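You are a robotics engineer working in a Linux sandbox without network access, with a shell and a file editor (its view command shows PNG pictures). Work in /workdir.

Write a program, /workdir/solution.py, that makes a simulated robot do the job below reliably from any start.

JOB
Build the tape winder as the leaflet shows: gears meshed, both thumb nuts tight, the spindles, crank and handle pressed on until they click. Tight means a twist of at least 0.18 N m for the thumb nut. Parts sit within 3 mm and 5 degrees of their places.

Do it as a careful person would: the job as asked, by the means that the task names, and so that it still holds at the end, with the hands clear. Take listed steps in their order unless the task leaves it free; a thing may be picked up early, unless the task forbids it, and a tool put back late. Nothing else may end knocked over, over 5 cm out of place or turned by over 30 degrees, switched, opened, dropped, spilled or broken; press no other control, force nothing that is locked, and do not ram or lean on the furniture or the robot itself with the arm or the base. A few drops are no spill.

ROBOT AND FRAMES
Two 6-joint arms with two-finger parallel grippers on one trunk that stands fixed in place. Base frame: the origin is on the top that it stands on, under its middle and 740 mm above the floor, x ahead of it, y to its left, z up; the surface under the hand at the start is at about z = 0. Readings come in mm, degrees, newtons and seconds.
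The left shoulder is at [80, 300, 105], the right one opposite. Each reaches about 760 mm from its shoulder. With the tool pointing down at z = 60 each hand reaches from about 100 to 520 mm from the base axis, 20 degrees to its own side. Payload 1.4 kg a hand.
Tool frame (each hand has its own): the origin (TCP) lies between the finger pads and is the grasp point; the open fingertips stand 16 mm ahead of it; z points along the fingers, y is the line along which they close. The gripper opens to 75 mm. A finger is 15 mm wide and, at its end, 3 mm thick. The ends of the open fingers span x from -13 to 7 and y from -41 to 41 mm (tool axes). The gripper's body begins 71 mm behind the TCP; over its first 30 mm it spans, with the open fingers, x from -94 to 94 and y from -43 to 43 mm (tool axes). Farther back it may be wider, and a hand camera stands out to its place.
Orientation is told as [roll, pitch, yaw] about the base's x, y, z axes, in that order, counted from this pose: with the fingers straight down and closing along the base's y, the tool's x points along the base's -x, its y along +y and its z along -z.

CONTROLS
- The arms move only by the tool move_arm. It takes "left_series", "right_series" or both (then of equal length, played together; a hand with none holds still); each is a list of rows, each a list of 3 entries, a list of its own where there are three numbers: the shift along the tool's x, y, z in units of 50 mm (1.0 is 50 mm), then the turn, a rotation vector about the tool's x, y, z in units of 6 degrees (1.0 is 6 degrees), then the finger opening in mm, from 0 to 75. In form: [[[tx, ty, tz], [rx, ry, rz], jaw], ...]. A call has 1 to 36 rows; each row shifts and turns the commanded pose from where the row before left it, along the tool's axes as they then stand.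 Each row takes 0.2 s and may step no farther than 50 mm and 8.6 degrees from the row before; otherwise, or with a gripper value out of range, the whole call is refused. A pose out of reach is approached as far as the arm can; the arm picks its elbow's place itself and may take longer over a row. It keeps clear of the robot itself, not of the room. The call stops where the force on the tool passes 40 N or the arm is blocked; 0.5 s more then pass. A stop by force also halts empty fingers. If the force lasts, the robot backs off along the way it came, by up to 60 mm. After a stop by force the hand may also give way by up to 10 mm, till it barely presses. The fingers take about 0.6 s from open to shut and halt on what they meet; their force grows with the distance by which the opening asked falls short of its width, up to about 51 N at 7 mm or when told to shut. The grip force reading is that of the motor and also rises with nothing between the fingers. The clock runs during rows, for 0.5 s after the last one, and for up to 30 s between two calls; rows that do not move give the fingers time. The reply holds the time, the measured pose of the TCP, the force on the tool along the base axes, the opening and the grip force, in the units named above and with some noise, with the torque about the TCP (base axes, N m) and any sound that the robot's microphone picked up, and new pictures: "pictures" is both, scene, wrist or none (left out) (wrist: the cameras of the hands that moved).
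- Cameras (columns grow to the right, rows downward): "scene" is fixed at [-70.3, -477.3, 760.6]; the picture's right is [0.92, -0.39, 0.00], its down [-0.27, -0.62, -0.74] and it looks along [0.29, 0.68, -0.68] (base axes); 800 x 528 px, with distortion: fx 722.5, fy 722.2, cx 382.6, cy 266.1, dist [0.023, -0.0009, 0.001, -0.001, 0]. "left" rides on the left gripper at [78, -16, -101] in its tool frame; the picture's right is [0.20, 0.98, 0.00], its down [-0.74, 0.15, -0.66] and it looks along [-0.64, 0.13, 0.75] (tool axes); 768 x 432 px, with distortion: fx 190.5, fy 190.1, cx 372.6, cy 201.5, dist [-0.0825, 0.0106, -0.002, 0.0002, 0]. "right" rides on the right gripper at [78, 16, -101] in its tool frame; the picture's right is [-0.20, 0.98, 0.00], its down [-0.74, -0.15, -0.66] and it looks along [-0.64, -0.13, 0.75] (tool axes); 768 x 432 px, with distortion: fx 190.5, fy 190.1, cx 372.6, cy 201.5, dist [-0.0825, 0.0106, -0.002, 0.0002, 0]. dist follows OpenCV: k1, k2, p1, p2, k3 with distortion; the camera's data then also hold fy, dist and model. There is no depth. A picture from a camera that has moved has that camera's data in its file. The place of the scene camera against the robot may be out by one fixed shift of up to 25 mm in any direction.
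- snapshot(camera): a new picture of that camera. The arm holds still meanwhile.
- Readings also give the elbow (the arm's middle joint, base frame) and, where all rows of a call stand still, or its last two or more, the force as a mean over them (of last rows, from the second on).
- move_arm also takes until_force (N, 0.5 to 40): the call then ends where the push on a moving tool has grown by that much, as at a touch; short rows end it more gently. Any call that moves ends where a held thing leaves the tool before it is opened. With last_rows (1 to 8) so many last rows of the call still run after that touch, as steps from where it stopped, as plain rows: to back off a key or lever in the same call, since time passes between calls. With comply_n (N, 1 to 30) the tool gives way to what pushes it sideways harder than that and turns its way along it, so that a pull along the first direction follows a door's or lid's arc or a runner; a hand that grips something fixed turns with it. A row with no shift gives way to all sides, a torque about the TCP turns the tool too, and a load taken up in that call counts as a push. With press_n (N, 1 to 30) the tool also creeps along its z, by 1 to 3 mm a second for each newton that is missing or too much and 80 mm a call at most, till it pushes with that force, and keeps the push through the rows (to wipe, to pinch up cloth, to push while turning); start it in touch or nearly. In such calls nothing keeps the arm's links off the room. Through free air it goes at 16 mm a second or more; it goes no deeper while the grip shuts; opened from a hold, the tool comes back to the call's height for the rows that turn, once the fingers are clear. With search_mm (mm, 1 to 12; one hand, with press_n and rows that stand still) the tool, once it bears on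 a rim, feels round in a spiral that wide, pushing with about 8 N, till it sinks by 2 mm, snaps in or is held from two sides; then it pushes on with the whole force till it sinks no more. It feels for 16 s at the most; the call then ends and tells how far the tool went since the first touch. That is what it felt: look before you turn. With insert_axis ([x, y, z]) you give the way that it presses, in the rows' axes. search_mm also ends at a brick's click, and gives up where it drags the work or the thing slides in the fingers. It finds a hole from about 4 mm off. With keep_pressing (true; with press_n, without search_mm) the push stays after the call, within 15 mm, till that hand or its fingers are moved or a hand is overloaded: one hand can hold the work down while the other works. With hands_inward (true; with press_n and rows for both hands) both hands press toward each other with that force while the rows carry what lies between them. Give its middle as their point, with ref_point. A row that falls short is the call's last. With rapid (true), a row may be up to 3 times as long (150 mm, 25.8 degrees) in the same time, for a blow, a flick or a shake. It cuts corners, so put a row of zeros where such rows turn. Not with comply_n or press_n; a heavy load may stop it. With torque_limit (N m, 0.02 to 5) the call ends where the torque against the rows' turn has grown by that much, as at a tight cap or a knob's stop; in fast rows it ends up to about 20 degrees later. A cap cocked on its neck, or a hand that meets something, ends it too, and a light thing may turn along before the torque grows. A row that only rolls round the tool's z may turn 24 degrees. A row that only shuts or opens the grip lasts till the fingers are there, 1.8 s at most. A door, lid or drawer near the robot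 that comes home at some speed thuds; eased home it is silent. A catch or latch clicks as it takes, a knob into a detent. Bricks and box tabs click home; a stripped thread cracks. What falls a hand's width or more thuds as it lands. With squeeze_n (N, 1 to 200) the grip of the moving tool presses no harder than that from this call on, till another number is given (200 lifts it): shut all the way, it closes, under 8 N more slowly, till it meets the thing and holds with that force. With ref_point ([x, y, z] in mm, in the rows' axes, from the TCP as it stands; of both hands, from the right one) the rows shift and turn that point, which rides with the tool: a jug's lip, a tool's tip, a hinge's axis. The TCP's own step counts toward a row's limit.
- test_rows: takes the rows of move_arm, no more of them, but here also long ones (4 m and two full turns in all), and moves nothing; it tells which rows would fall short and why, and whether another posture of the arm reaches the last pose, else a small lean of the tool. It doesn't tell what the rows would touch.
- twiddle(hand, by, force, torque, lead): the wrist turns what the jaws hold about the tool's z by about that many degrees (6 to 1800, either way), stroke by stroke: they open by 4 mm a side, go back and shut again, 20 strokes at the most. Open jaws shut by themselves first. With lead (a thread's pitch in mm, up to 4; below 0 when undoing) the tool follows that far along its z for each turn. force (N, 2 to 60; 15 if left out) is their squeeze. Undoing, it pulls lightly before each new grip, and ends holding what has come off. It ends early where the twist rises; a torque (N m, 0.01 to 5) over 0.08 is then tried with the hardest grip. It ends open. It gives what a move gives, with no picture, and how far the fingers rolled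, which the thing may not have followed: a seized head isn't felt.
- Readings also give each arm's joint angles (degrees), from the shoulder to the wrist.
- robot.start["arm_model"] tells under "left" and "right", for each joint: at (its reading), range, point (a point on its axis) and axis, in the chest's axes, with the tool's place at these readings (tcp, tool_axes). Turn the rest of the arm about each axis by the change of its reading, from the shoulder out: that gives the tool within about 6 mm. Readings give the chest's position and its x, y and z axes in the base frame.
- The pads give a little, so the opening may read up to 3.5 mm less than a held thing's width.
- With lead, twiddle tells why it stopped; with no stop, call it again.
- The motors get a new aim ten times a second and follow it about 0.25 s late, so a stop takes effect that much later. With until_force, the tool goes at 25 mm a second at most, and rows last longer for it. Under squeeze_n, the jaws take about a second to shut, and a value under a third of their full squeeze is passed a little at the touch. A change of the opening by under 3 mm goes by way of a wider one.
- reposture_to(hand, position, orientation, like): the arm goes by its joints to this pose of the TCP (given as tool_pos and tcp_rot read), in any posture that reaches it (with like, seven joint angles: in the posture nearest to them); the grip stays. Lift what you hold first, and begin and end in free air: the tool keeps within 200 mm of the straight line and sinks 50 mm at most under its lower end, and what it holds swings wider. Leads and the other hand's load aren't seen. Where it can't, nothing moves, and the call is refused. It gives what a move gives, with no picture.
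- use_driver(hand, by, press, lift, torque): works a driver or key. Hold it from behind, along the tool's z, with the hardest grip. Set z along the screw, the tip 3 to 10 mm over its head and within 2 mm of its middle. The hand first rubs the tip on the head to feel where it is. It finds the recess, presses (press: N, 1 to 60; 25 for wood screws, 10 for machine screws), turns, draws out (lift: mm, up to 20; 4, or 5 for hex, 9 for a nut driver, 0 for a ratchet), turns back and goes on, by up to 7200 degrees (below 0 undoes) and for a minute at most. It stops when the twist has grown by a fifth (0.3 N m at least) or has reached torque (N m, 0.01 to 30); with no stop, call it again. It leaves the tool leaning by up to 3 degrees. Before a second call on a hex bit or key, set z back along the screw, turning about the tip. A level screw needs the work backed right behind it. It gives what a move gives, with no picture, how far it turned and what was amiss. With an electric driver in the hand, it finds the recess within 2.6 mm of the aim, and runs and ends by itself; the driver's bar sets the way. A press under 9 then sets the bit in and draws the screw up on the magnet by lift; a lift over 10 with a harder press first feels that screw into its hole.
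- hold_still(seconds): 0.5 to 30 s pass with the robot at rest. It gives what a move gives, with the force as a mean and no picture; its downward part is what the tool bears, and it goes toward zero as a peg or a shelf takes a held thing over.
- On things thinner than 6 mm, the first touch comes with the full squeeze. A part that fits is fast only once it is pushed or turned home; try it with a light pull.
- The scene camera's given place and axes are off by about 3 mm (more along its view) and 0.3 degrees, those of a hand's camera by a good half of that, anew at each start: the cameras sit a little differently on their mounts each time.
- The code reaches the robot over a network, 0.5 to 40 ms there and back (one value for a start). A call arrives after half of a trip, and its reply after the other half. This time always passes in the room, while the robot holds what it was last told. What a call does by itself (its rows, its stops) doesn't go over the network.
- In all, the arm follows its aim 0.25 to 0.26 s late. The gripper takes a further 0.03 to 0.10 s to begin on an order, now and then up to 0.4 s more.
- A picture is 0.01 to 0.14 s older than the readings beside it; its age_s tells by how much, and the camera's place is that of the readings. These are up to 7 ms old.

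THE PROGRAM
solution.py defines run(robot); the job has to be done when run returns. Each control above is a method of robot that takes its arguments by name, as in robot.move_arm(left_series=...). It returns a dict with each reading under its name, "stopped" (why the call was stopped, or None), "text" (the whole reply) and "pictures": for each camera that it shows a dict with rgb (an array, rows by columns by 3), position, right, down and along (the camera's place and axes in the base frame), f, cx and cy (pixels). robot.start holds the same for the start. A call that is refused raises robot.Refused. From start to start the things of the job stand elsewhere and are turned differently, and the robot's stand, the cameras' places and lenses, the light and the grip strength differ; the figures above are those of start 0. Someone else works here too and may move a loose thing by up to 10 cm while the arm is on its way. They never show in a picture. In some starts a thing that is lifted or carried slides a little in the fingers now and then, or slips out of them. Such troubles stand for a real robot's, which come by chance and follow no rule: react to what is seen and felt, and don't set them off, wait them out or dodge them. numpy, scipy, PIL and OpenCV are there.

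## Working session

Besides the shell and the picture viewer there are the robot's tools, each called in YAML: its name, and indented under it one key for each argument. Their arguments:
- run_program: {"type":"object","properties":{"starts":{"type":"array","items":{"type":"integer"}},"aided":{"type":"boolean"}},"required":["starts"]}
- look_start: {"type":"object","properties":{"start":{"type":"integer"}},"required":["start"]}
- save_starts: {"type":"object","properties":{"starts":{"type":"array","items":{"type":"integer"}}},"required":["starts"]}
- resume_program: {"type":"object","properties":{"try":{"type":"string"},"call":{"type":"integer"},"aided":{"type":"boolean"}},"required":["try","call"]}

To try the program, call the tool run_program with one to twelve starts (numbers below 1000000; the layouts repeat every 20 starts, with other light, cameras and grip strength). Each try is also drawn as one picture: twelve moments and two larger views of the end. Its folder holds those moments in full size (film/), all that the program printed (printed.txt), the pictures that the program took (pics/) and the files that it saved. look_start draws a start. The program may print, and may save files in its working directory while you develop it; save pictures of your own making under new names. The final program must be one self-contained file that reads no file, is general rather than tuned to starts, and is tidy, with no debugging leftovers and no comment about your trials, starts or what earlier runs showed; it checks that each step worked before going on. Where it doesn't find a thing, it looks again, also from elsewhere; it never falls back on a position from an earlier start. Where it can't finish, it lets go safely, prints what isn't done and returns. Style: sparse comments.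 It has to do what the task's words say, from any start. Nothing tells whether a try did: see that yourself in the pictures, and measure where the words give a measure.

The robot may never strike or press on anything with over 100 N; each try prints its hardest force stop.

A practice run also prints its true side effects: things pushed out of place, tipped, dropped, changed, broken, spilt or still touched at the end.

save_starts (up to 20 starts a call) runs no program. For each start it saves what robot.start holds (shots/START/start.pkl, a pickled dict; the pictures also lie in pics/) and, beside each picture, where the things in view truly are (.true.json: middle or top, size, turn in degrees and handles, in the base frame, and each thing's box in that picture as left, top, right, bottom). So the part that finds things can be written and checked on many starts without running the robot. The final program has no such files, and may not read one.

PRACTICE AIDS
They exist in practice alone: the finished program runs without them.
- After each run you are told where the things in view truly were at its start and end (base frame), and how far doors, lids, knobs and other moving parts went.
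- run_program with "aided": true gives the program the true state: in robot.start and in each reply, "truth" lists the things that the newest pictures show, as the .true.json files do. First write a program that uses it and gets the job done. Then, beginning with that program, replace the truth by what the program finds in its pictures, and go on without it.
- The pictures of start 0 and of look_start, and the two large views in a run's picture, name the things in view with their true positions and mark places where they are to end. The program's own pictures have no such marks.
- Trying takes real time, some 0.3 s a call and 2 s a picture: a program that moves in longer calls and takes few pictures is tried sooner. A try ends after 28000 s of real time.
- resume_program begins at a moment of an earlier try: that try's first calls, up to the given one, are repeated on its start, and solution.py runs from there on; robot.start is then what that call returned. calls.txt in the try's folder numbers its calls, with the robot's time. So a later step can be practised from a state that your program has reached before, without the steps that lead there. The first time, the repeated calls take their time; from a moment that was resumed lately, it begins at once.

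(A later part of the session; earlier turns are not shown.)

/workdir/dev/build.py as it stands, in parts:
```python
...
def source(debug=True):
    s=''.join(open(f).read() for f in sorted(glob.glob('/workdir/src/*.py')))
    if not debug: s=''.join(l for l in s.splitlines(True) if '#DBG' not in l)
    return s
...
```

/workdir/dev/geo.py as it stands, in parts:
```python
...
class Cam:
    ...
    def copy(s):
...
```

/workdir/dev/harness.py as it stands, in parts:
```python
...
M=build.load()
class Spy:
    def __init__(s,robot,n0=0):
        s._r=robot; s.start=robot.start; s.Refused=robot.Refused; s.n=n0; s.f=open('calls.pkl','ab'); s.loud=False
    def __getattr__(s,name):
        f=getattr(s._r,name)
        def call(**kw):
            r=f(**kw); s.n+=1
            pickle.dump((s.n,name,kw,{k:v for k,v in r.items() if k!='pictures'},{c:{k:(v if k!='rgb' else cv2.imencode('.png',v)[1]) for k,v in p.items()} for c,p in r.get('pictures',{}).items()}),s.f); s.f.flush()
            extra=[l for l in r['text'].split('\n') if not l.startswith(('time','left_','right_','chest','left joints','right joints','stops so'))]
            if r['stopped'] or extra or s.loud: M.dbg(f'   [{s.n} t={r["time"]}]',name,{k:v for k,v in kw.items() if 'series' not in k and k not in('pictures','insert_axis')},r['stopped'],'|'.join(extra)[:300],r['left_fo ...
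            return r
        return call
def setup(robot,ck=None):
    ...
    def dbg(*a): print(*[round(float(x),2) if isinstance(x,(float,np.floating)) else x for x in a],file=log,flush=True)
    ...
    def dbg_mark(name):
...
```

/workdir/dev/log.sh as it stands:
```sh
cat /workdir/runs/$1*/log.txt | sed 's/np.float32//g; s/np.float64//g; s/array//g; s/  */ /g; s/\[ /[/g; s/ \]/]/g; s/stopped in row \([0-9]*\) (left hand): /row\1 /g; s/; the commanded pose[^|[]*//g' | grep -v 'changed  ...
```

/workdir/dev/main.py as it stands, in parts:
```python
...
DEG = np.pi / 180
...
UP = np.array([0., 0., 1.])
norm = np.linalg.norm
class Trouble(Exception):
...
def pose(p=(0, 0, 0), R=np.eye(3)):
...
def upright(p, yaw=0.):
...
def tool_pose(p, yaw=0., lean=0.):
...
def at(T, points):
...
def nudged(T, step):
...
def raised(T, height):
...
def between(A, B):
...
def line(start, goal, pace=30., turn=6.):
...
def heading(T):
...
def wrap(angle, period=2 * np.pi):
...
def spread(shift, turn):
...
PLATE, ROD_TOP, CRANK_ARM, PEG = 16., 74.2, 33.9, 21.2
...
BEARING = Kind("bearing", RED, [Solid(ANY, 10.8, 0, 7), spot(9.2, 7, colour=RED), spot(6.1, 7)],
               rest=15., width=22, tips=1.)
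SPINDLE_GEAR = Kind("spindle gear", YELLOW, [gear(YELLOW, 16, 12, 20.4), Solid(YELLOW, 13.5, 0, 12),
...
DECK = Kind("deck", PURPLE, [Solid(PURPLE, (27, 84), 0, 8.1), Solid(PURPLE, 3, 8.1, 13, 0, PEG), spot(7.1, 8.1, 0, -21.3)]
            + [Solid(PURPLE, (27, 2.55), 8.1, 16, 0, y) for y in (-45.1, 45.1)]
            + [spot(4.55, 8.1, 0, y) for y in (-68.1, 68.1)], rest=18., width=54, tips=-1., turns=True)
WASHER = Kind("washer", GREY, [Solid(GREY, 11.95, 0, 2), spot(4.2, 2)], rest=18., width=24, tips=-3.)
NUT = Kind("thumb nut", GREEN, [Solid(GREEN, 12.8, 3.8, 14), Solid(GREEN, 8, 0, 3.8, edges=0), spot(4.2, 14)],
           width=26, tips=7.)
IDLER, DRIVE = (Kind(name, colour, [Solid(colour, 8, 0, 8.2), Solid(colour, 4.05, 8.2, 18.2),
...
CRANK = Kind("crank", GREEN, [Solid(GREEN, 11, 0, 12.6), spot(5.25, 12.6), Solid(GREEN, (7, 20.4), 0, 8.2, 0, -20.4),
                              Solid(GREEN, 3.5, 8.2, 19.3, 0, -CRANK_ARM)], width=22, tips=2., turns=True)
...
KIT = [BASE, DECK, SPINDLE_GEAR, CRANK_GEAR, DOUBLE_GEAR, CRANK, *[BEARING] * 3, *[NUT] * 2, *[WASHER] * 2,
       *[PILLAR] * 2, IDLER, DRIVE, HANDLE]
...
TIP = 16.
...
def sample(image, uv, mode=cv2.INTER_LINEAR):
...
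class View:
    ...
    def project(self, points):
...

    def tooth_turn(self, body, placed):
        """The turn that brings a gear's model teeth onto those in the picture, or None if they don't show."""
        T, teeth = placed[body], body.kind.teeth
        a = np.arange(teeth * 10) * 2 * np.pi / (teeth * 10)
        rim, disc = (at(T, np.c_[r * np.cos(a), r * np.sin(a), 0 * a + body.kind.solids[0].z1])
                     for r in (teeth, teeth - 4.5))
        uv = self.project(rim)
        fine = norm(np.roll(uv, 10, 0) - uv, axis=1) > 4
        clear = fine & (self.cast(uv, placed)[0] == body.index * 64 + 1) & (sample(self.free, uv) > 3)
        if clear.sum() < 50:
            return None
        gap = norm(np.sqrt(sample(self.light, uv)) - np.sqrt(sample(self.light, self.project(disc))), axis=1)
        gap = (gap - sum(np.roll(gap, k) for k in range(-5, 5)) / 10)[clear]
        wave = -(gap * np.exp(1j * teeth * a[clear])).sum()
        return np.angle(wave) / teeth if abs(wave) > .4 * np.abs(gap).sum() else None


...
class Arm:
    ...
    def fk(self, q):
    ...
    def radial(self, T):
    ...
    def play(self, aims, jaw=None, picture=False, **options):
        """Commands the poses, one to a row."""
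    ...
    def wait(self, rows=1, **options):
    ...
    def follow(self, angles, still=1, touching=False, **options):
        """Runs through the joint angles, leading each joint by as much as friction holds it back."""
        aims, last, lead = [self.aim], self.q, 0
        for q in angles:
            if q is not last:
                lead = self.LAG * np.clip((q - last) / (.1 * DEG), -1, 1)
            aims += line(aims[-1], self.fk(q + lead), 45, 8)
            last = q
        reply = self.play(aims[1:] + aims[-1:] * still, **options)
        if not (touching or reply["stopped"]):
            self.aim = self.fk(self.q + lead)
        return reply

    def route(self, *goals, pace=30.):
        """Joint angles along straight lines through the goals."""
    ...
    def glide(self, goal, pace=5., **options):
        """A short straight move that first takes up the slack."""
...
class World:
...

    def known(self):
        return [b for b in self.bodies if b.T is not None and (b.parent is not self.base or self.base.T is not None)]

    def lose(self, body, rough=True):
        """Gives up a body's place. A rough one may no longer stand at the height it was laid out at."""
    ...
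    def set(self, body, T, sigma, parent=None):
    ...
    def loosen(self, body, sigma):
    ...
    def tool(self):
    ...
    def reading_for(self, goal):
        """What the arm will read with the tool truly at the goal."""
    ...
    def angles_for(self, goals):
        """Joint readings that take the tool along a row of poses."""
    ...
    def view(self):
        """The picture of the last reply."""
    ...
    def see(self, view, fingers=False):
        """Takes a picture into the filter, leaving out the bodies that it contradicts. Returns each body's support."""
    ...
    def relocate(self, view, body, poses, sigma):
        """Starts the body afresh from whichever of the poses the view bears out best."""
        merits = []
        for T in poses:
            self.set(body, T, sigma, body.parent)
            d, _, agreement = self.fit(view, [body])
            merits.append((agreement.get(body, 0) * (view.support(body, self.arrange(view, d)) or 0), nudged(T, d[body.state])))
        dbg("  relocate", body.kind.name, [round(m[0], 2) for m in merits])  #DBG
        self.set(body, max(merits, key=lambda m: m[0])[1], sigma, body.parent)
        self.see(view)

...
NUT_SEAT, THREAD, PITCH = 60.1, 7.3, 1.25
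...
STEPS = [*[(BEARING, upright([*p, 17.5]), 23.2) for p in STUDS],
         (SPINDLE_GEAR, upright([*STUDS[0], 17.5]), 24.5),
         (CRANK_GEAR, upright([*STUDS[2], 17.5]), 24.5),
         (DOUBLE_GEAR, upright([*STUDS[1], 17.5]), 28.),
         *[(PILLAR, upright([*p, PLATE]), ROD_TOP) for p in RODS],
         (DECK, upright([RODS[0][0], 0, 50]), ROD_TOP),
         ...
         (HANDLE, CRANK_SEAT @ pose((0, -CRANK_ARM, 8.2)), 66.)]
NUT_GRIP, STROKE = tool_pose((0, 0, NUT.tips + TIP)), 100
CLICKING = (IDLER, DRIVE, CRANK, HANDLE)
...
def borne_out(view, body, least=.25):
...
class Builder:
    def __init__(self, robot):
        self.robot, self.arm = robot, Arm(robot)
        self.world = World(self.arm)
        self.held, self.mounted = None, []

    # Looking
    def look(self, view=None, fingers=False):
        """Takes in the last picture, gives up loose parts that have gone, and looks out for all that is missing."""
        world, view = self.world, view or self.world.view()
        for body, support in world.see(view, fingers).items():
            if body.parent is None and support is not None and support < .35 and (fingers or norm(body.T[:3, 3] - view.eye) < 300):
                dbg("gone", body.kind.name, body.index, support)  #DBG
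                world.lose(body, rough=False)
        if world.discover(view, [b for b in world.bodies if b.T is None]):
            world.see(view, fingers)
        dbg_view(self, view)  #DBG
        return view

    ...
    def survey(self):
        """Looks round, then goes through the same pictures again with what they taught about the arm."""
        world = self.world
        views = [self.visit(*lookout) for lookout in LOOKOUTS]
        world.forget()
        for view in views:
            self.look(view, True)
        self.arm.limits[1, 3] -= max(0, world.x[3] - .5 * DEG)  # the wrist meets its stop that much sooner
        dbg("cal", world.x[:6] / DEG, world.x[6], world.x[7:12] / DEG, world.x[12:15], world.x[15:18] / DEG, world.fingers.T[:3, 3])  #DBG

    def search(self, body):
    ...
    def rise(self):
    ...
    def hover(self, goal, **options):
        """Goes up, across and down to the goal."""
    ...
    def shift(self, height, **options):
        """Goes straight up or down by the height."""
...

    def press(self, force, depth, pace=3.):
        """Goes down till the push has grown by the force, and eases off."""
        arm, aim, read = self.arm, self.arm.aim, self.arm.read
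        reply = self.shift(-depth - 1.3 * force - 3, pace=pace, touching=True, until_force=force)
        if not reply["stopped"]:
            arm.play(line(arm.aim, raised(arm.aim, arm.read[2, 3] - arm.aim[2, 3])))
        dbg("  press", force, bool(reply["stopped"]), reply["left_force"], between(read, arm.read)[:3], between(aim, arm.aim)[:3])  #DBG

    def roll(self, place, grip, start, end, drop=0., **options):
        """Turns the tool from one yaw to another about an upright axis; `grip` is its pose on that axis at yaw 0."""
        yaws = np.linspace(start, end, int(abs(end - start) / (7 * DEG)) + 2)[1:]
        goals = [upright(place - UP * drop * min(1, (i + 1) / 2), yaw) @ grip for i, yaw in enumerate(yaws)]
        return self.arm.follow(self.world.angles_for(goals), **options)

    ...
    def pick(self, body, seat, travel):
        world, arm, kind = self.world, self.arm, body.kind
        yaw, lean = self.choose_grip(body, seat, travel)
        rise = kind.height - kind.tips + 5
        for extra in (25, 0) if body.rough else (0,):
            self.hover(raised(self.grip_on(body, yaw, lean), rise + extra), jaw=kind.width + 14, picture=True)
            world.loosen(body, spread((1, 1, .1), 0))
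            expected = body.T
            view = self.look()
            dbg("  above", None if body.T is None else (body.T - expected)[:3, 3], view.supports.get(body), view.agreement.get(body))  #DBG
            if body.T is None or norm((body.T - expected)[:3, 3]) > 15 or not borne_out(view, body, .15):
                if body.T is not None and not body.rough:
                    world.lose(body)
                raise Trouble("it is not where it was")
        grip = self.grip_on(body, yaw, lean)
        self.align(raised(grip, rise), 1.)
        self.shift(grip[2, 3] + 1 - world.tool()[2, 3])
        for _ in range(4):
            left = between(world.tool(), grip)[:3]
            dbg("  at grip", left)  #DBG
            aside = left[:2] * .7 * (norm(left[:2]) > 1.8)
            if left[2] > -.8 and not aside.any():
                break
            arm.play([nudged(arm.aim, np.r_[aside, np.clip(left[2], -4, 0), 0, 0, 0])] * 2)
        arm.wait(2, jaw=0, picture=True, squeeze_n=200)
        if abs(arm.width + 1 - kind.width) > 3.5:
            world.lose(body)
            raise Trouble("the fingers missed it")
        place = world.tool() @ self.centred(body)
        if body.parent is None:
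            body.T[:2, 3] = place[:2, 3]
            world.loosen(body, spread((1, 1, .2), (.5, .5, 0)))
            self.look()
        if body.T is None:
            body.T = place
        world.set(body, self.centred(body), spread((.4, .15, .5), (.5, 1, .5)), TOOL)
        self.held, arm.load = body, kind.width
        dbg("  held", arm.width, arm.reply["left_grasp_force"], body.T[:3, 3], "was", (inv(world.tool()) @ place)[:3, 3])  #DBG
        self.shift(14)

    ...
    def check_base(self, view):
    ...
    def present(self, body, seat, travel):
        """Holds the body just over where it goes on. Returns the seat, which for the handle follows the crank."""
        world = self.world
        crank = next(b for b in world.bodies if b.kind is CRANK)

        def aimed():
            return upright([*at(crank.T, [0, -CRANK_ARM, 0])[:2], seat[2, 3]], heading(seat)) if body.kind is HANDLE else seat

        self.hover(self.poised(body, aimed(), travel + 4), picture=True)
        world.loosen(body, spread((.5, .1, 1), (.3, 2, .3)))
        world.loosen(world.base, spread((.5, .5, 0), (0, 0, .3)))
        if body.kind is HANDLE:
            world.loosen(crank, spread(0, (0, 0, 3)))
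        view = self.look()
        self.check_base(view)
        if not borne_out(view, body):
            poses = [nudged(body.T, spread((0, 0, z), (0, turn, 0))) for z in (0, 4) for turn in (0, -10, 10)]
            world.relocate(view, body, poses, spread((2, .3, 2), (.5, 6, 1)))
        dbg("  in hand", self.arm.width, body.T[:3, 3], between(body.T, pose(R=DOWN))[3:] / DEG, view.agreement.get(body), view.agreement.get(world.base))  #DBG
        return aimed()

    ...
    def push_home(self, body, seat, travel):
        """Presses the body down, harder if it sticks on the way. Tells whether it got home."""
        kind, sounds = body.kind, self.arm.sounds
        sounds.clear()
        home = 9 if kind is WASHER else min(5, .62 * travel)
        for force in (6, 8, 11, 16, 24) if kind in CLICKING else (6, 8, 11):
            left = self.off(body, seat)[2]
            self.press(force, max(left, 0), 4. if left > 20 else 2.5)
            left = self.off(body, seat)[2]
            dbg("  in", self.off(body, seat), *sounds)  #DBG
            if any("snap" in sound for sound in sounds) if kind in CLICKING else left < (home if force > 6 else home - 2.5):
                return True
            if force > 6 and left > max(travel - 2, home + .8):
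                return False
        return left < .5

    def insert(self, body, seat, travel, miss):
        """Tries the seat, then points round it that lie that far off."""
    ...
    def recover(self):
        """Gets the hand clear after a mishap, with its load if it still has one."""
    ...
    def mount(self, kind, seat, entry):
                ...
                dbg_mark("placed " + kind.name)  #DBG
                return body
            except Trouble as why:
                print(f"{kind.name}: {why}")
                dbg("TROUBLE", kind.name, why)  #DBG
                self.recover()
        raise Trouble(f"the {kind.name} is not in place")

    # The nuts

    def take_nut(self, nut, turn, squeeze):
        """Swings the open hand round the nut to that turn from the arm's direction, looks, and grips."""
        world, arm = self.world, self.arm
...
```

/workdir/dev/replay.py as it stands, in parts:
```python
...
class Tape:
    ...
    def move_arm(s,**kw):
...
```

```bash
cd /workdir; python3 - <<'E'
import re
def sub(path,a,b,n=1):
    s=open(path).read(); assert s.count(a)>=1,(path,a); open(path,'w').write(s.replace(a,b) if n==0 else s.replace(a,b,n))
sub('src/c_view.py','''    def tooth_turn(''','''    def reversed_deck(self, T):
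        """Whether the deck's hole shows where this pose has its peg."""
        a, contrasts = np.arange(16) * np.pi / 8, []
        for y in (-PEG, PEG):
            inner, outer = (self.project(at(T, np.c_[r * np.cos(a), y + r * np.sin(a), 0 * a + 8.1])) for r in (4.5, 11))
            if sample(self.free, outer).min() < 1:
                return False
            contrasts.append(np.median(norm(np.log((sample(self.rgb, inner) + 12.) / (sample(self.rgb, outer) + 12.)), axis=1)))
        return contrasts[1] > max(.55, 2 * contrasts[0])

    def tooth_turn(''')
f='src/f_job.py'
sub(f,'''            world.see(view, fingers)
        dbg_view''','''            world.see(view, fingers)
        deck = world.body(DECK)
        if deck.parent is None and borne_out(view, deck) and view.reversed_deck(deck.T):
            deck.T = deck.T @ upright((0, 0, 0), np.pi)
            dbg("deck reversed")  #DBG
        dbg_view''')
sub(f,"if deck.parent is None and borne_out","if deck.T is not None and deck.parent is None and borne_out")
sub(f,"        crank = next(b for b in world.bodies if b.kind is CRANK)\n","        crank = world.body(CRANK)\n")
sub(f,"        world = self.world\n        crank = world.body(CRANK)\n","        world, crank = self.world, self.world.body(CRANK)\n")
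sub('src/e_world.py','''    def known(self):''','''    def body(self, kind):
        return self.bodies[KIT.index(kind)]

    def known(self):''')
sub(f,'''            if body.T is None or norm((body.T - expected)[:3, 3]) > 15 or not borne_out(view, body, .15):
                if body.T is not None and not body.rough:
                    world.lose(body)
                raise Trouble("it is not where it was")
''','''            if body.T is not None and not borne_out(view, body, .15):
                world.lose(body)
            if body.T is None or norm((body.T - expected)[:3, 3]) > 15 or kind.turns and abs(wrap(heading(body.T) - heading(expected))) > .3:
                raise Trouble("it is not where it was")
''')
sub(f,'''        self.shift(grip[2, 3] + 1 - world.tool()[2, 3])
        for _ in range(4):
            left = between(world.tool(), grip)[:3]
            dbg("  at grip", left)  #DBG
            aside = left[:2] * .7 * (norm(left[:2]) > 1.8)
            if left[2] > -.8 and not aside.any():
                break
            arm.play([nudged(arm.aim, np.r_[aside, np.clip(left[2], -4, 0), 0, 0, 0])] * 2)
''','''        self.descend(grip)
''')
sub(f,'''    def press(self''','''    def descend(self, goal):
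        """Goes the last stretch down to a grip, in small steps where the joints stick."""
        world, arm = self.world, self.arm
        self.shift(goal[2, 3] + 1.5 - world.tool()[2, 3])
        for _ in range(7):
            left = between(world.tool(), goal)[:3]
            dbg("  at grip", left)  #DBG
            aside = left[:2] * .7 * (norm(left[:2]) > 1.8)
            if left[2] > 1.8:
                self.shift(left[2], pace=2)
            elif left[2] < -.9 or aside.any():
                arm.play([nudged(arm.aim, np.r_[aside, np.clip(left[2], -2.2, 0), 0, 0, 0])] * 2)
            else:
                break

    def press(self''')
sub(f,'''start, end, drop=0., **options):''','''start, end, drop=0., step=7., **options):''')
sub(f,"int(abs(end - start) / (7 * DEG)) + 2)[1:]","int(abs(end - start) / (step * DEG)) + 2)[1:]")
sub(f,"self.world.angles_for(goals), **options)","self.world.angles_for(goals), rapid=step > 8, **options)")
sub('src/d_arm.py',"self.fk(q + lead), 45, 8)",'self.fk(q + lead), 45, 24 if options.get("rapid") else 8)')
sub('src/e_world.py','''        """Starts the body afresh from whichever of the poses the view bears out best."""''','''        """Starts the body afresh from the first pose, or another that the view bears out clearly better."""''')
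sub('src/e_world.py','''        self.set(body, max(merits, key=lambda m: m[0])[1], sigma, body.parent)''','''        merits[0] = 1.3 * merits[0][0] + .03, merits[0][1]
        self.set(body, max(merits, key=lambda m: m[0])[1], sigma, body.parent)''')
s=open(f).read()
s=s[:s.index("\n    # The nuts")]
s=s.replace("NUT_GRIP, STROKE = tool_pose((0, 0, NUT.tips + TIP)), 100","NUT_GRIP, STROKE, TWIST = tool_pose((0, 0, NUT.tips + TIP)), 106, .33")
s=s.replace("        self.held, self.mounted = None, []\n","        self.held, self.source, self.mounted = None, None, []\n")
s=s.replace("        self.held, arm.load = body, kind.width\n","        self.held, self.source, arm.load = body, world.tool(), kind.width\n")
s+='''
    # A nut, given by the point on the base at which its underside is reckoned to be

    def swing(self, point, turn, **options):
        """Turns the hand about the nut's rod, to that many degrees from the arm's direction. Returns how far it went."""
        place = at(self.world.base.T, point)
        out = self.arm.radial(pose(place))
        start = wrap(heading(self.world.tool()) - out)
        self.roll(place, NUT_GRIP, out + start, out + turn * DEG, **options)
        return start - wrap(heading(self.world.tool()) - out)

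    def take_nut(self, point, turn, squeeze, look):
        world, arm = self.world, self.arm
        self.swing(point + UP * .7, turn, step=18, jaw=42, picture=look, still=2)
        if look:
            world.loosen(world.base, spread((1, 1, 0), (0, 0, 1)))
            self.check_base(self.look())
        goal = upright(at(world.base.T, point), heading(world.tool())) @ NUT_GRIP
        dbg("  nut", self.mounted[-1].T[:3, 3], between(world.tool(), goal)[:3], "base", world.base.T[:2, 3], heading(world.base.T) / DEG, arm.reply["time"])  #DBG
        if norm(between(world.tool(), goal)[:3]) > 2.5:
            arm.glide(world.reading_for(goal), pace=2)
        arm.wait(1, jaw=0, squeeze_n=squeeze)
        if abs(arm.width + 1 - NUT.width) > 4:
            raise Trouble("the fingers missed it")

    def run_down(self, nut, point, idle):
        """Turns the nut on, stroke by stroke, till it stops. `idle` gathers the twist read while it runs free."""
        arm = self.arm
        for stroke in range(16):
            self.take_nut(point, STROKE, 20, stroke % 5 == 0)
            fast = point[2] > NUT_SEAT + 1.6
            turned = self.swing(point, -STROKE, step=15 if fast else 7, drop=1.5, touching=True, torque_limit=.25 if fast else .12)
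            stopped, twist = arm.reply["stopped"], arm.reply["left_torque"][2]
            nut.T[2, 3] = point[2] = max(NUT_SEAT, point[2] - PITCH * turned / (2 * np.pi))
            self.world.loosen(nut, spread((0, 0, .3), 0))
            dbg("  stroke", turned / DEG, point[2] - NUT_SEAT, stopped, arm.reply["left_torque"], arm.reply["left_force"], arm.width)  #DBG
            arm.wait(1, jaw=42)
            if not stopped:
                idle.append(twist)
            elif point[2] < NUT_SEAT + 3:
                return
        raise Trouble("it does not come down")

    def tighten(self, point, idle):
        """Turns on in small steps, with the hardest grip, till the twist read is well over the one asked."""
        arm = self.arm
        self.take_nut(point, 50, 200, True)
        place, yaw, twists = at(self.world.base.T, point), heading(self.world.tool()), [0.]
        while len(twists) < 32 and min(twists[-2:]) < TWIST - .07 and twists[-1] < TWIST + .12 or twists[-1] < TWIST and len(twists) < 32:
            self.roll(place, NUT_GRIP, yaw, yaw - 4 * DEG, 1.5, touching=True, still=2)
            twists.append(arm.reply["left_torque"][2] - idle)
            yaw -= 4 * DEG
        dbg("  twists", np.array(twists), idle)  #DBG
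        arm.play(line(arm.aim, arm.read))
        arm.wait(1, jaw=42)
        if twists[-1] < TWIST:
            raise Trouble("it is not tight yet")
        print(f"thumb nut: tightened with {twists[-1]:.2f} N m")

    def screw(self, nut, seat):
        point, idle = seat[:3, 3].copy(), []
        for _ in range(4):
            try:
                if self.world.base.T is None:
                    self.search(self.world.base)
                place = at(self.world.base.T, point)
                self.hover(upright(place + UP * 20, self.arm.radial(pose(place)) + STROKE * DEG) @ NUT_GRIP, jaw=42, picture=True)
                self.check_base(self.look())
                self.shift(-19)
                self.run_down(nut, point, idle)
                self.tighten(point, np.median(idle or .1))
                self.shift(25)
                dbg_mark("tight")  #DBG
                return
            except Trouble as why:
                print(f"thumb nut: {why}")
                dbg("TROUBLE", "screw", why)  #DBG
                self.recover()
        raise Trouble("the thumb nut is not tight")

    # The whole

    def build(self, steps):
        """Works through the steps, striking off each one that is done."""
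        while steps:
            kind, seat, entry = steps[0]
            body = self.mount(kind, seat, entry)
            if kind is NUT:
                self.screw(body, seat)
            del steps[0]

    def withdraw(self):
        """Puts back whatever is still held and takes the hand clear."""
        if self.held:
            self.hover(raised(self.source, 20))
            self.press(6, 20)
            self.held = self.arm.load = None
            self.arm.wait(2, jaw=min(75, self.arm.width + 12))
        self.rise()
        self.arm.follow(self.arm.route(raised(self.arm.read, 30)), jaw=75)


def run(robot):
    builder, steps = Builder(robot), list(STEPS)
    builder = dbg_builder(robot)  #DBG
    try:
        builder.survey()
        builder.build(steps)
        print("The tape winder is built.")
    except (Trouble, robot.Refused) as why:
        print(f"Stopped: {why}. Not done: {', '.join(step[0].name for step in steps)}.")
    try:
        builder.withdraw()
    except (Trouble, robot.Refused):
        robot.move_arm(left_series=[[[0, 0, 0], [0, 0, 0], 75]])
'''
s=s.replace('''        while len(twists) < 32 and min(twists[-2:]) < TWIST - .07 and twists[-1] < TWIST + .12 or twists[-1] < TWIST and len(twists) < 32:
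''','''        while len(twists) < 32 and np.mean(twists[-2:]) < TWIST:
''').replace("        if twists[-1] < TWIST:\n","        if np.mean(twists[-2:]) < TWIST:\n").replace(", 106, .33",", 106, .3")
open(f,'w').write(s)
sub('dev/harness.py',"class Spy:","M.dbg_builder=lambda r:setup(r)\nclass Spy:")
E
cat > dev/full.py <<'E'
import sys; sys.path.insert(0,'/workdir/dev')
from harness import *
from main import run
E
cat > solution.py <<'E'
import sys; sys.path.insert(0,'/workdir/dev')
from harness import *
from main import *
def run(robot):
    b=setup(robot)
    b.survey(); M.dbg_mark('survey')
    b.build([STEPS[i] for i in (6,7,8,9,11)])
    b.withdraw()
E
python3 -c "
import sys; sys.path.insert(0,'dev'); import harness; print('ok')"
```

```text
ok
```

run_program:
  starts: [42,43]

```text
start 42: the program ran to its end; ended at 400 s after 147 calls; force stops 0; side effects: none; picture: runs/015_start42/film.png
truly, at the start (base frame, mm): winder base middle [305.0, 200.0, 38.0], turned -90.0 degrees; ball bearing middle [239.0, 17.0, 19.0], turned -90.0 degrees; ball bearing middle [239.0, -45.0, 19.0], turned -90.0 degrees; ball bearing middle [239.0, -107.0, 19.0], turned -90.0 degrees; crank gear middle [271.0, 506.0, 28.0], turned -89.0 degrees; double gear middle [273.0, 386.0, 23.0], turned -89.0 degrees; spindle gear middle [346.0, 383.0, 32.0], turned -89.0 degrees; cassette deck middle [415.0, 449.0, 26.0], turned -89.0 degrees; pillar middle [401.0, 17.0, 26.0], turned -90.0 degrees; washer middle [293.0, 17.0, 19.0], turned -90.0 degrees; pillar middle [401.0, -45.0, 26.0], turned -90.0 degrees; washer middle [293.0, -45.0, 19.0], turned -90.0 degrees; thumb nut middle [347.0, 17.0, 16.0], turned -90.0 degrees; thumb nut middle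 [347.0, -45.0, 16.0], turned -90.0 degrees; drive spindle middle [293.0, -107.0, 20.0], turned -90.0 degrees; idler spindle middle [347.0, -107.0, 20.0], turned -90.0 degrees
truly, at the end (base frame, mm): winder base middle [305.0, 200.0, 38.0], turned -90.0 degrees; ball bearing middle [239.0, 17.0, 19.0], turned -90.0 degrees; ball bearing middle [239.0, -45.0, 19.0], turned -90.0 degrees; ball bearing middle [239.0, -107.0, 19.0], turned -90.0 degrees; crank gear middle [271.0, 506.0, 28.0], turned -89.0 degrees; double gear middle [273.0, 386.0, 23.0], turned -89.0 degrees; spindle gear middle [343.0, 431.0, 32.0], turned -92.0 degrees; cassette deck middle [335.0, 200.0, 58.0], turned -90.0 degrees; pillar middle [335.0, 132.0, 33.0], turned -142.0 degrees; washer middle [335.0, 132.0, 59.0], turned -119.0 degrees; washer middle [293.0, -45.0, 19.0], turned -90.0 degrees; thumb nut middle [335.0, 132.0, 67.0], turned -102.0 degrees; thumb nut middle [347.0, -45.0, 16.0], turned -90.0 degrees; drive spindle middle [293.0, -107.0, 20.0], turned -90.0 degrees; idler spindle middle [347.0, -107.0, 20.0], turned -90.0 degrees; crank arm middle [344.0, 493.0, 19.0], turned -89.0 degrees
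thumb nut: tightened with 0.35 N m

start 43: the program ran to its end; ended at 380 s after 139 calls; force stops 0; side effects: none; picture: runs/015_start43/film.png
truly, at the start (base frame, mm): winder base middle [305.0, 200.0, 38.0], turned -90.0 degrees; ball bearing middle [239.0, 17.0, 19.0], turned -90.0 degrees; ball bearing middle [239.0, -45.0, 19.0], turned -90.0 degrees; ball bearing middle [239.0, -107.0, 19.0], turned -90.0 degrees; crank gear middle [243.0, 495.0, 28.0], turned -86.0 degrees; double gear middle [252.0, 376.0, 23.0], turned -86.0 degrees; spindle gear middle [325.0, 376.0, 32.0], turned -86.0 degrees; cassette deck middle [390.0, 446.0, 26.0], turned -86.0 degrees; pillar middle [401.0, 17.0, 26.0], turned -90.0 degrees; washer middle [293.0, 17.0, 19.0], turned -90.0 degrees; pillar middle [401.0, -45.0, 26.0], turned -90.0 degrees; washer middle [293.0, -45.0, 19.0], turned -90.0 degrees; thumb nut middle [347.0, 17.0, 16.0], turned -90.0 degrees; thumb nut middle [347.0, -45.0, 16.0], turned -90.0 degrees; drive spindle middle [293.0, -107.0, 20.0], turned -90.0 degrees; idler spindle middle [347.0, -107.0, 20.0], turned -90.0 degrees
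truly, at the end (base frame, mm): winder base middle [305.0, 200.0, 38.0], turned -90.0 degrees; ball bearing middle [241.0, 18.0, 19.0], turned -90.0 degrees; ball bearing middle [240.0, -44.0, 19.0], turned -90.0 degrees; ball bearing middle [240.0, -106.0, 19.0], turned -90.0 degrees; crank gear middle [243.0, 495.0, 28.0], turned -86.0 degrees; double gear middle [252.0, 376.0, 23.0], turned -86.0 degrees; spindle gear middle [325.0, 376.0, 32.0], turned -86.0 degrees; cassette deck middle [335.0, 201.0, 58.0], turned -90.0 degrees; pillar middle [335.0, 132.0, 33.0], turned 1.0 degrees; washer middle [335.0, 132.0, 59.0], turned -134.0 degrees; washer middle [294.0, -44.0, 19.0], turned -90.0 degrees; thumb nut middle [335.0, 132.0, 67.0], turned -102.0 degrees; thumb nut middle [348.0, -44.0, 16.0], turned -90.0 degrees; drive spindle middle [294.0, -106.0, 20.0], turned -90.0 degrees; idler spindle middle [348.0, -106.0, 20.0], turned -90.0 degrees; crank arm middle [317.0, 486.0, 19.0], turned -86.0 degrees
thumb nut: tightened with 0.35 N m
```

```bash
cd /workdir; for r in 015_start42 015_start43; do sh dev/log.sh $r 190 | grep -v "align\|^ press\|^ pic\|^found"; done
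```

```text
deck reversed
cal [-0.72 0.23 1.67 3.95 -0.29 0.56] 4.1 [0.18 -1.15 0.43 0.53 0.64] [-0.05 -0.13 0.48] [-0.16 -0.12 -0.13] [-0.17 0.09 -0.14]
== survey call 6 t=28.4 real=42
grip pillar 1.95 18.5 0.0 [36.57 41.85 66.54 71.61 90.01 55.07]
 above [0.91 -0.51 -0.08] 0.92 0.61
 at grip [-0.2 1.73 -1.13]
 at grip [-0.68 1.89 -0.29]
 at grip [1.22 -0.78 4.4]
 at grip [-0.22 -0.07 -4.47]
 at grip [-0.61 -0.06 -4.36]
 at grip [-0.38 -0.02 -2.53]
 at grip [0.61 -0.62 0.28]
 held 14.3 55.3 [0.65 0.29 31.3] was [0.67 0.83 31.33]
 in hand 14.2 [0.78 0.34 30.85] [0.18 1.06 -19.15] 0.86 0.89
 over [-0.36 -0.17 62.46 -0.08 -0.01 0.05] [0. 0.]
 in [-0.68 0.39 -2.33 0.01 -0.09 0.05]
 left at [0.04 0.01 -0.81 -0.17 -0.14 0.05] 1.0 0.85
== placed pillar call 23 t=74.2 real=86
grip pillar 8.41 -47.15 12.0 [47.15 44.83 60.26 62.91 90. 0.]
 above [0.45 0.17 -0.02] 0.83 0.65
 at grip [-0.81 1.06 -3.87]
 at grip [-1.02 1.11 -1.36]
 at grip [-0.41 0.25 1.82]
 at grip [-1.09 0.54 -1.98]
 at grip [-1.28 0.45 -1.98]
 at grip [-0.19 -0.35 2.31]
 at grip [0.02 -0.85 3.05]
 held 14.6 54.9 [2.86 0.19 36.27] was [3.02 -0.05 36.24]
 in hand 14.6 [2.38 0.15 36.09] [5.26 -11.73 46.08] 0.45 0.83
 over [-0.83 -0.45 65.42 -0.05 -0.06 -0.08] [0. 0.]
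 in [0.28 0.24 -3.06 0. 0.28 0.02]
 left at [0.08 -0.1 1.22 0.07 -0.01 0.02] 1.0 0.82
== placed pillar call 41 t=118.4 real=130
grip deck 5.41 91.94 0.0 [-31.19 26.05 93.57 60.38 90.01 60.75]
gone spindle gear 2 0.0
 above [1.05 0.18 -0.06] 0.74 0.86
 at grip [0.46 0.08 -2.9]
 at grip [-0.16 -0.39 -0.46]
 held 53.1 54.8 [1.01 0.27 15.23] was [0.79 0.29 15.22]
 in hand 53.1 [0.85 0.34 16.37] [0.54 0.4 -90.29] 0.75 1.0
 over [0.79 0.34 29.51 -0.13 -0.12 0.14] [0. 0.]
 in [0.07 -0.24 0.12 -0.12 -0.03 0.04]
 left at [0.04 0.36 -0.73 0.97 -0.14 -0.03] 0.56 0.66
== placed deck call 55 t=157.0 real=168
grip washer 5.55 -53.47 0.0 [53.47 29.84 88.27 61.89 90.01 0.]
 above [-0.39 0.05 -0.02] 0.95 0.72
 at grip [-0.21 1.57 -0.92]
 at grip [-0.22 1.58 -0.86]
 held 22.1 54.6 [1.01 0.21 13.78] was [1.8 0.17 13.78]
yaw 7.07
 in hand 22.1 [0.92 0.14 13.85] [-0.32 0.23 53.62] 0.61 0.92
 over [0.26 -0.21 18.79 -0.49 0.34 0.24] [0. 0.]
 in [-0.39 -0.26 2.95 -0.76 0.09 0.26]
 left at [-0.12 0. -0.98 0.1 -0.14 0.25] 0.96 0.58
== placed washer call 69 t=195.8 real=203
grip thumb nut 0.09 -46.97 0.0 [46.96 37.68 75.63 66.69 90.01 0.]
 above [0. 0.07 0.03] 0.97 0.93
 at grip [-1.14 -0.09 -2.54]
 at grip [-0.97 0.26 -0.93]
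 at grip [-0.96 -0.27 1.45]
 held 23.7 55.3 [0.68 0.26 21.35] was [0.86 0.15 21.34]
 in hand 23.7 [0.44 0.27 21.47] [-0.53 1.23 46.56] 0.9 0.91
 over [0.51 0.06 10.65 -0.23 -0.12 0.09] [0. 0.]
 in [0.34 -0.17 -0.78 -0.39 -0.38 0.08]
 left at [0.05 -0.01 -0.18 0.08 -0.23 0.08] 0.92 0.78
== placed thumb nut call 88 t=239.4 real=258
 nut [30.49 -68.05 66.64] [0.11 -0.66 0.41] base [278.51 200.61] 0.82 250.0
 stroke 211.97 6.56 None [0.08, 0.21, 0.12] [5.2, -4.6, 1.6] 24.1
 nut [30.49 -68.05 66.66] [0.03 -0.77 -1.9] base [278.51 200.61] 0.82 261.8
 stroke 211.76 5.83 None [0.1, 0.14, 0.08] [2.6, -2.3, 2.6] 24.2
 nut [30.49 -68.05 65.93] [-1.04 0.95 -1.14] base [278.51 200.61] 0.82 272.0
 stroke 212.35 5.09 None [0.1, 0.03, 0.08] [1.2, -3.1, 3.4] 24.3
 nut [30.49 -68.05 65.19] [-0.21 -0.31 -0.81] base [278.51 200.61] 0.82 282.4
 stroke 212.28 4.35 None [-0.07, 0.12, 0.08] [2.2, -1.9, 2.2] 24.6
 nut [30.49 -68.05 64.45] [-1.43 -1.76 0.06] base [278.51 200.61] 0.82 292.8
 stroke 211.5 3.62 None [-0.01, 0.06, 0.09] [2.7, -2.5, 2.0] 24.8
 nut [30.57 -68.02 63.19] [-0.71 0.48 -0.43] base [278.57 200.8] 0.91 303.2
 stroke 212.2 2.88 None [0.14, 0.21, 0.1] [1.9, -3.0, 1.0] 25.1
 nut [30.57 -68.02 62.98] [-0.58 -0.25 -1.59] base [278.57 200.8] 0.91 314.4
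 stroke 212.22 2.15 None [0.03, 0.14, 0.05] [3.9, -3.0, 3.4] 25.2
 nut [30.57 -68.02 62.25] [-0.87 -0.31 -0.25] base [278.57 200.8] 0.91 325.0
 stroke 211.84 1.41 None [-0.15, -0.09, 0.03] [3.0, -2.8, 0.4] 24.7
 nut [30.57 -68.02 61.51] [-0.4 0.09 -0.16] base [278.57 200.8] 0.91 335.5
 stroke 211.49 0.68 None [0.05, 0.19, 0.04] [3.3, -3.7, 2.1] 24.3
 nut [30.57 -68.02 60.78] [-0.36 -1.03 -1.19] base [278.57 200.8] 0.91 355.2
 stroke 211.99 0.0 None [0.02, 0.1, 0.04] [1.2, -1.6, 1.3] 24.1
 nut [30.57 -68.01 58.86] [-0.88 -0.91 0.27] base [278.34 200.45] 0.83 375.1
 [133 t=381.9] move_arm {'rapid': False, 'torque_limit': 0.12} row8 the torque grew by the amount asked[3.5, -1.0, 1.9]
 stroke 47.98 0.0 row8 the torque grew by the amount asked[-0.05, 0.04, -0.02] [3.5, -1.0, 1.9] 24.1
 nut [30.56 -67.96 59.59] [0.66 -0.85 0.12] base [278.56 199.79] 0.66 384.0
 twists [0. 0.12 0.14 0.25 0.25 0.28 0.35] 0.08
== tight call 145 t=397.5 real=504
cal [1.03 0.27 1.69 -1.03 3.35 -2.17] 9.36 [-0.3 -0.71 0.19 0.51 0.63] [0.45 1.07 1.46] [-0.16 -0.25 -0.06] [-0.43 -0.01 -0.24]
== survey call 6 t=27.2 real=39
grip pillar 2.58 -119.71 0.0 [45.35 41.24 67.51 71.25 90. -74.36]
 above [0.3 0.2 -0.04] 0.83 0.6
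 at grip [0.79 0.18 -4.01]
 at grip [0.64 0.32 -2.01]
 at grip [0.18 0.69 -0.99]
 at grip [-0.19 0.47 -0.3]
gone idler spindle 15 0.31
 held 14.8 55.7 [1.7 0.03 32.08] was [1.21 0.02 32.05]
 in hand 14.8 [1.32 0. 31.99] [-0.86 0.42 119.95] 0.79 0.86
 over [0.01 0.21 63.25 0.05 0.25 0.28] [0. 0.]
 in [-2.08 1.28 0.67 0.14 0.41 0.28]
 left at [0.29 0.1 0.07 -0.28 -0.66 0.28] 1.0 0.71
== placed pillar call 22 t=76.1 real=84
grip pillar 8.23 -45.45 16.0 [45.44 42.45 64.56 56.98 89.99 -0.01]
 above [0.01 0.5 0.05] 0.83 0.62
 at grip [-0.21 -1.78 3.41]
 at grip [-1.61 -0.46 -7.63]
 at grip [-1.9 -0.35 -7.43]
 at grip [-0.78 -0.44 -3.85]
 at grip [-0.86 -0.36 -2.65]
 at grip [-0.03 -0.95 1.12]
 held 14.5 56.6 [5.11 0.04 31.89] was [5.4 -0.05 31.85]
 in hand 14.4 [5.06 0.02 32.39] [7.05 -16.54 45.71] 0.52 0.83
 over [-0.48 -0.48 63.82 -0.36 0.57 0.19] [0. 0.]
 in [-0.79 -0.35 0.4 -0.33 0.91 0.19]
 left at [0.1 -0.24 1.41 -0.01 0.02 0.19] 0.98 0.9
== placed pillar call 36 t=113.6 real=122
grip deck 5.39 -85.41 0.0 [-18.13 18.84 103.86 57.3 90. -103.53]
 above [-0.05 0.12 -0.02] 0.91 0.68
 at grip [-0.04 -0.65 -2.23]
 at grip [0.61 -0.81 0.25]
 held 53.2 55.3 [-0.47 0.04 14.11] was [-0.38 -0.04 14.16]
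 in hand 52.8 [-0.29 0.05 17.16] [0.64 -1.24 89.75] 0.3 0.98
 over [0.06 0.19 29.6 -0.14 -0.05 0.06] [0. 0.]
 in [-0.54 0.32 6.34 -0.06 0.25 0.04]
 in [-1.22 0.74 4.36 -0.07 0.46 -0.08]
 left at [-0.06 0.1 -1.59 -0.35 0.46 0.01] 0.88 0.54
== placed deck call 50 t=150.4 real=159
grip washer 6.18 -50.79 0.0 [50.78 31.81 85.29 62.89 90. -0.01]
 above [0.5 0.51 0.02] 0.98 0.55
 at grip [-0.59 -1.02 -2.45]
 at grip [-0.37 -1.27 0.33]
 held 21.9 56.3 [0.2 0.02 12.15] was [-0.1 0.32 12.15]
yaw 7.22
 in hand 21.9 [0.46 0.06 12.38] [-0.11 -0.1 50.56] 0.39 0.92
 over [-0.46 0.1 19.45 0.22 0.3 -0.02] [0. 0.]
 in [-1.23 0.59 14.68 0.22 0.4 -0.02]
 in [-1.38 0.96 4.35 0.44 0.68 -0.04]
 left at [-0.17 -0. -0.88 0. -0.12 -0.04] 0.99 0.69
== placed washer call 62 t=182.7 real=199
grip thumb nut 0.13 -44.7 0.0 [44.69 40.27 71.4 68.32 90. -0.01]
 above [0.19 0.13 0.02] 0.96 0.92
 at grip [0.55 -0.1 -2.47]
 at grip [0.56 0.07 -1.27]
 at grip [0.08 -0.03 -0.37]
 held 24.2 55.6 [0.26 0. 23.46] was [0.32 0.04 23.46]
 in hand 24.2 [0.1 0. 23.55] [-0.23 0.65 44.9] 0.9 0.81
 over [-0.5 0.17 12.51 -0.03 -0.28 0.26] [0. 0.]
 in [-2.4 1.46 8.27 0.21 0.15 0.26]
 in [-0.38 -0.23 -1.1 -0.21 -0.4 0.26]
 left at [0.01 -0.04 -0.3 -0.01 -0.14 0.26] 0.92 0.85
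== placed thumb nut call 76 t=215.9 real=245
 nut [30.52 -68.07 66.47] [-0.31 -0.69 -0.12] base [298.13 203.89] 0.11 226.6
 stroke 211.53 6.57 None [-0.01, 0.02, 0.0] [1.2, -1.1, 1.6] 24.0
 nut [30.52 -68.07 66.67] [0.65 1.48 -2.06] base [298.13 203.89] 0.11 238.4
 stroke 211.45 5.83 None [-0.19, -0.1, 0.09] [0.2, -1.2, -0.3] 24.2
 nut [30.52 -68.07 65.93] [-0.07 0.19 -3.15] base [298.13 203.89] 0.11 250.3
 stroke 211.25 5.1 None [-0.08, -0.02, 0.02] [3.3, -2.5, 0.3] 24.6
 nut [30.52 -68.07 65.2] [-0.14 1.31 -3.42] base [298.13 203.89] 0.11 262.1
 stroke 211.57 4.36 None [0.03, 0.17, 0.06] [3.5, -2.0, 0.4] 24.9
 nut [30.52 -68.07 64.46] [-1.03 1.91 -2.67] base [298.13 203.89] 0.11 273.9
 stroke 211.26 3.63 None [0.01, 0.18, 0.11] [4.2, -3.0, 0.1] 24.7
 nut [30.61 -68.04 63.12] [-0.42 0.21 -2.98] base [298.1 203.75] 0.08 285.8
 stroke 211.42 2.9 None [0.04, 0.15, 0.05] [3.9, -1.9, 0.2] 25.0
 nut [30.61 -68.04 63.] [-0.41 0.39 -1.46] base [298.1 203.75] 0.08 299.2
 stroke 212.23 2.16 None [-0.03, 0.08, 0.05] [2.7, -1.2, 1.2] 24.5
 nut [30.61 -68.04 62.26] [1.12 0.35 -1.25] base [298.1 203.75] 0.08 310.2
 stroke 211.67 1.42 None [0.1, 0.18, 0.06] [5.0, -4.2, 2.6] 23.8
 nut [30.61 -68.04 61.52] [0.45 -1.15 -0.28] base [298.1 203.75] 0.08 320.6
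 stroke 211.56 0.69 None [0.12, 0.14, 0.04] [2.3, -3.2, 1.9] 24.3
 nut [30.61 -68.04 60.79] [-1.73 0.42 -1.25] base [298.1 203.75] 0.08 337.0
 stroke 212.22 0.0 None [0.1, 0.15, 0.07] [4.1, -4.5, 3.5] 24.2
 nut [30.64 -68. 58.74] [0.88 0.41 -0.16] base [298.11 203.68] 0.05 353.8
 [126 t=361.7] move_arm {'rapid': False, 'torque_limit': 0.12} row9 the torque grew by the amount asked[3.1, -0.6, 2.2]
 stroke 54.54 0.0 row9 the torque grew by the amount asked[0.04, 0.06, -0.01] [3.1, -0.6, 2.2] 24.3
 nut [30.58 -67.92 59.1] [-0.38 -1.24 -0.79] base [298.25 203.3] -0.2 363.9
 twists [0. 0.17 0.2 0.29 0.29 0.35] 0.06
== tight call 137 t=377.7 real=490
```

```bash
cd /workdir; ls runs/015_start43/ov | tr '\n' ' '; python3 dev/ovs.py 015_start43:41,43,50 -b 200,40,560,260 -z 1.7 -c 3
```

```text
001.jpg 002.jpg 003.jpg 004.jpg 005.jpg 006.jpg 007.jpg 016.jpg 018.jpg 022.jpg 023.jpg 031.jpg 033.jpg 036.jpg 037.jpg 041.jpg 043.jpg 050.jpg 051.jpg 055.jpg 057.jpg 062.jpg 063.jpg 068.jpg 070.jpg 076.jpg 077.jpg 079.jpg 103.jpg 124.jpg 128.jpg 
```

View /tmp/m.png

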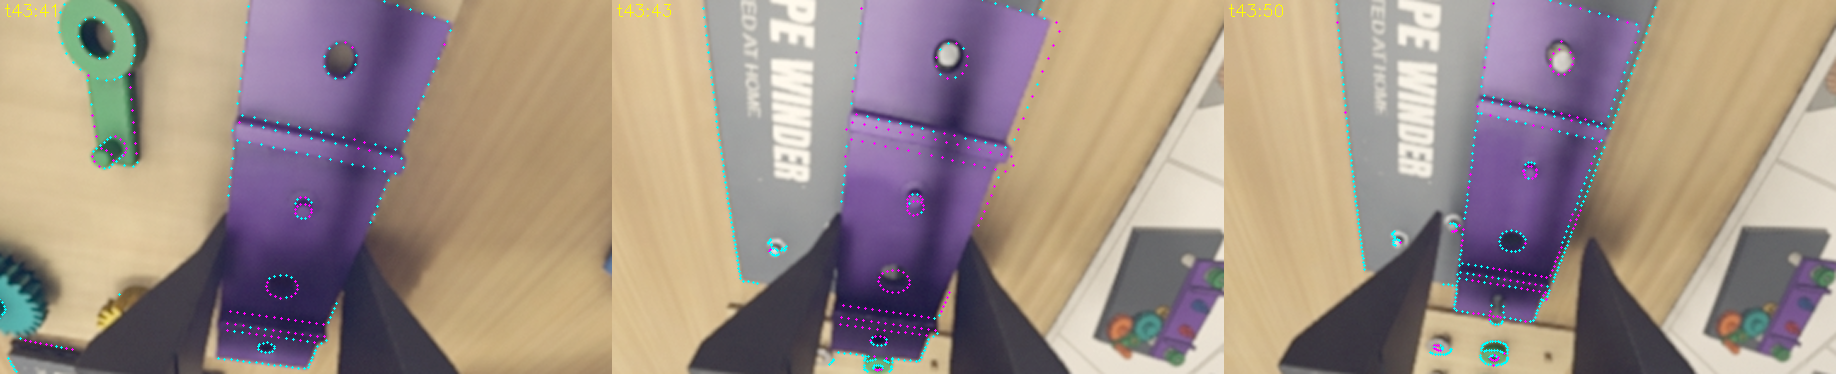

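```bash
cd /workdir; cat > dev/ed.py <<'E'
def sub(path,a,b,n=1):
    path='/workdir/src/'+{'a':'a_geo','b':'b_parts','c':'c_view','d':'d_arm','e':'e_world','f':'f_job'}.get(path,path)+'.py'
    s=open(path).read(); assert s.count(a)>=1,(path,a); open(path,'w').write(s.replace(a,b) if n==0 else s.replace(a,b,n))
E
python3 - <<'E'
import sys; sys.path.insert(0,'/workdir/dev')
from ed import sub
sub('b',"width=54, tips=-1.","width=54, tips=-5.")
sub('b',"width=24, tips=-3.","width=24, tips=-5.")
sub('b',"width=22, tips=1.)","width=22, tips=0.)")
sub('b',"width=26, tips=7.)","width=26, tips=3.5)")
sub('f',"tool_pose((0, 0, NUT.tips + TIP)), 106","tool_pose((0, 0, 7 + TIP)), 106")
sub('f','''    def descend(self, goal):
        """Goes the last stretch down to a grip, in small steps where the joints stick."""''','''    def descend(self, goal, beyond):
        """Goes the last stretch down to a grip, in small steps where the joints stick, and not much beyond it."""''')
sub('f','''            if left[2] > 1.8:
                self.shift(left[2], pace=2)''','''            if left[2] > beyond:
                self.shift(1)''')
sub('f',"self.descend(grip)","self.descend(grip, np.clip(kind.tips + 1, 2, 5))")
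sub('f',"home = 9 if kind is WASHER else min(5, .62 * travel)","home = 10 if kind is WASHER else min(5, .62 * travel)")
sub('f','''        view = self.look()
        self.check_base(view)
        if not borne_out(view, body):
            poses = [nudged(body.T, spread((0, 0, z), (0, turn, 0))) for z in (0, 4) for turn in (0, -10, 10)]
            world.relocate(view, body, poses, spread((2, .3, 2), (.5, 6, 1)))
''','''        before, view = body.T, self.look()
        self.check_base(view)
        if not borne_out(view, body) or norm((body.T - before)[:3, 3]) > 1.5 or view.agreement[body] < .65 * self.likeness:
            down = -world.tool()[2, :3]
            poses = [nudged(before, np.r_[down * slid, 0, turn * DEG, 0]) for slid in (0, 4, 8) for turn in (0, -10, 10)]
            world.relocate(view, body, [body.T] + poses, spread((1.5, .3, 2), (.5, 4, 1)))
        self.likeness = view.agreement.get(body, 0)
''')
sub('f','''            world.loosen(body, spread((1, 1, .2), (.5, .5, 0)))
            self.look()
''','''            world.loosen(body, spread((1, 1, .2), (.5, .5, 0)))
            self.likeness = self.look().agreement.get(body, 0)
''')
sub('f',"self.held, self.source, self.mounted = None, None, []","self.held, self.source, self.likeness, self.mounted = None, None, 0., []")
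sub('f','''dbg("  held", arm.width,''','''dbg("  held", self.likeness, arm.width,''')
E
cp dev/full.py solution.py; python3 -c "
import sys; sys.path.insert(0,'dev'); import harness; print('ok')"
```

```text
ok
```

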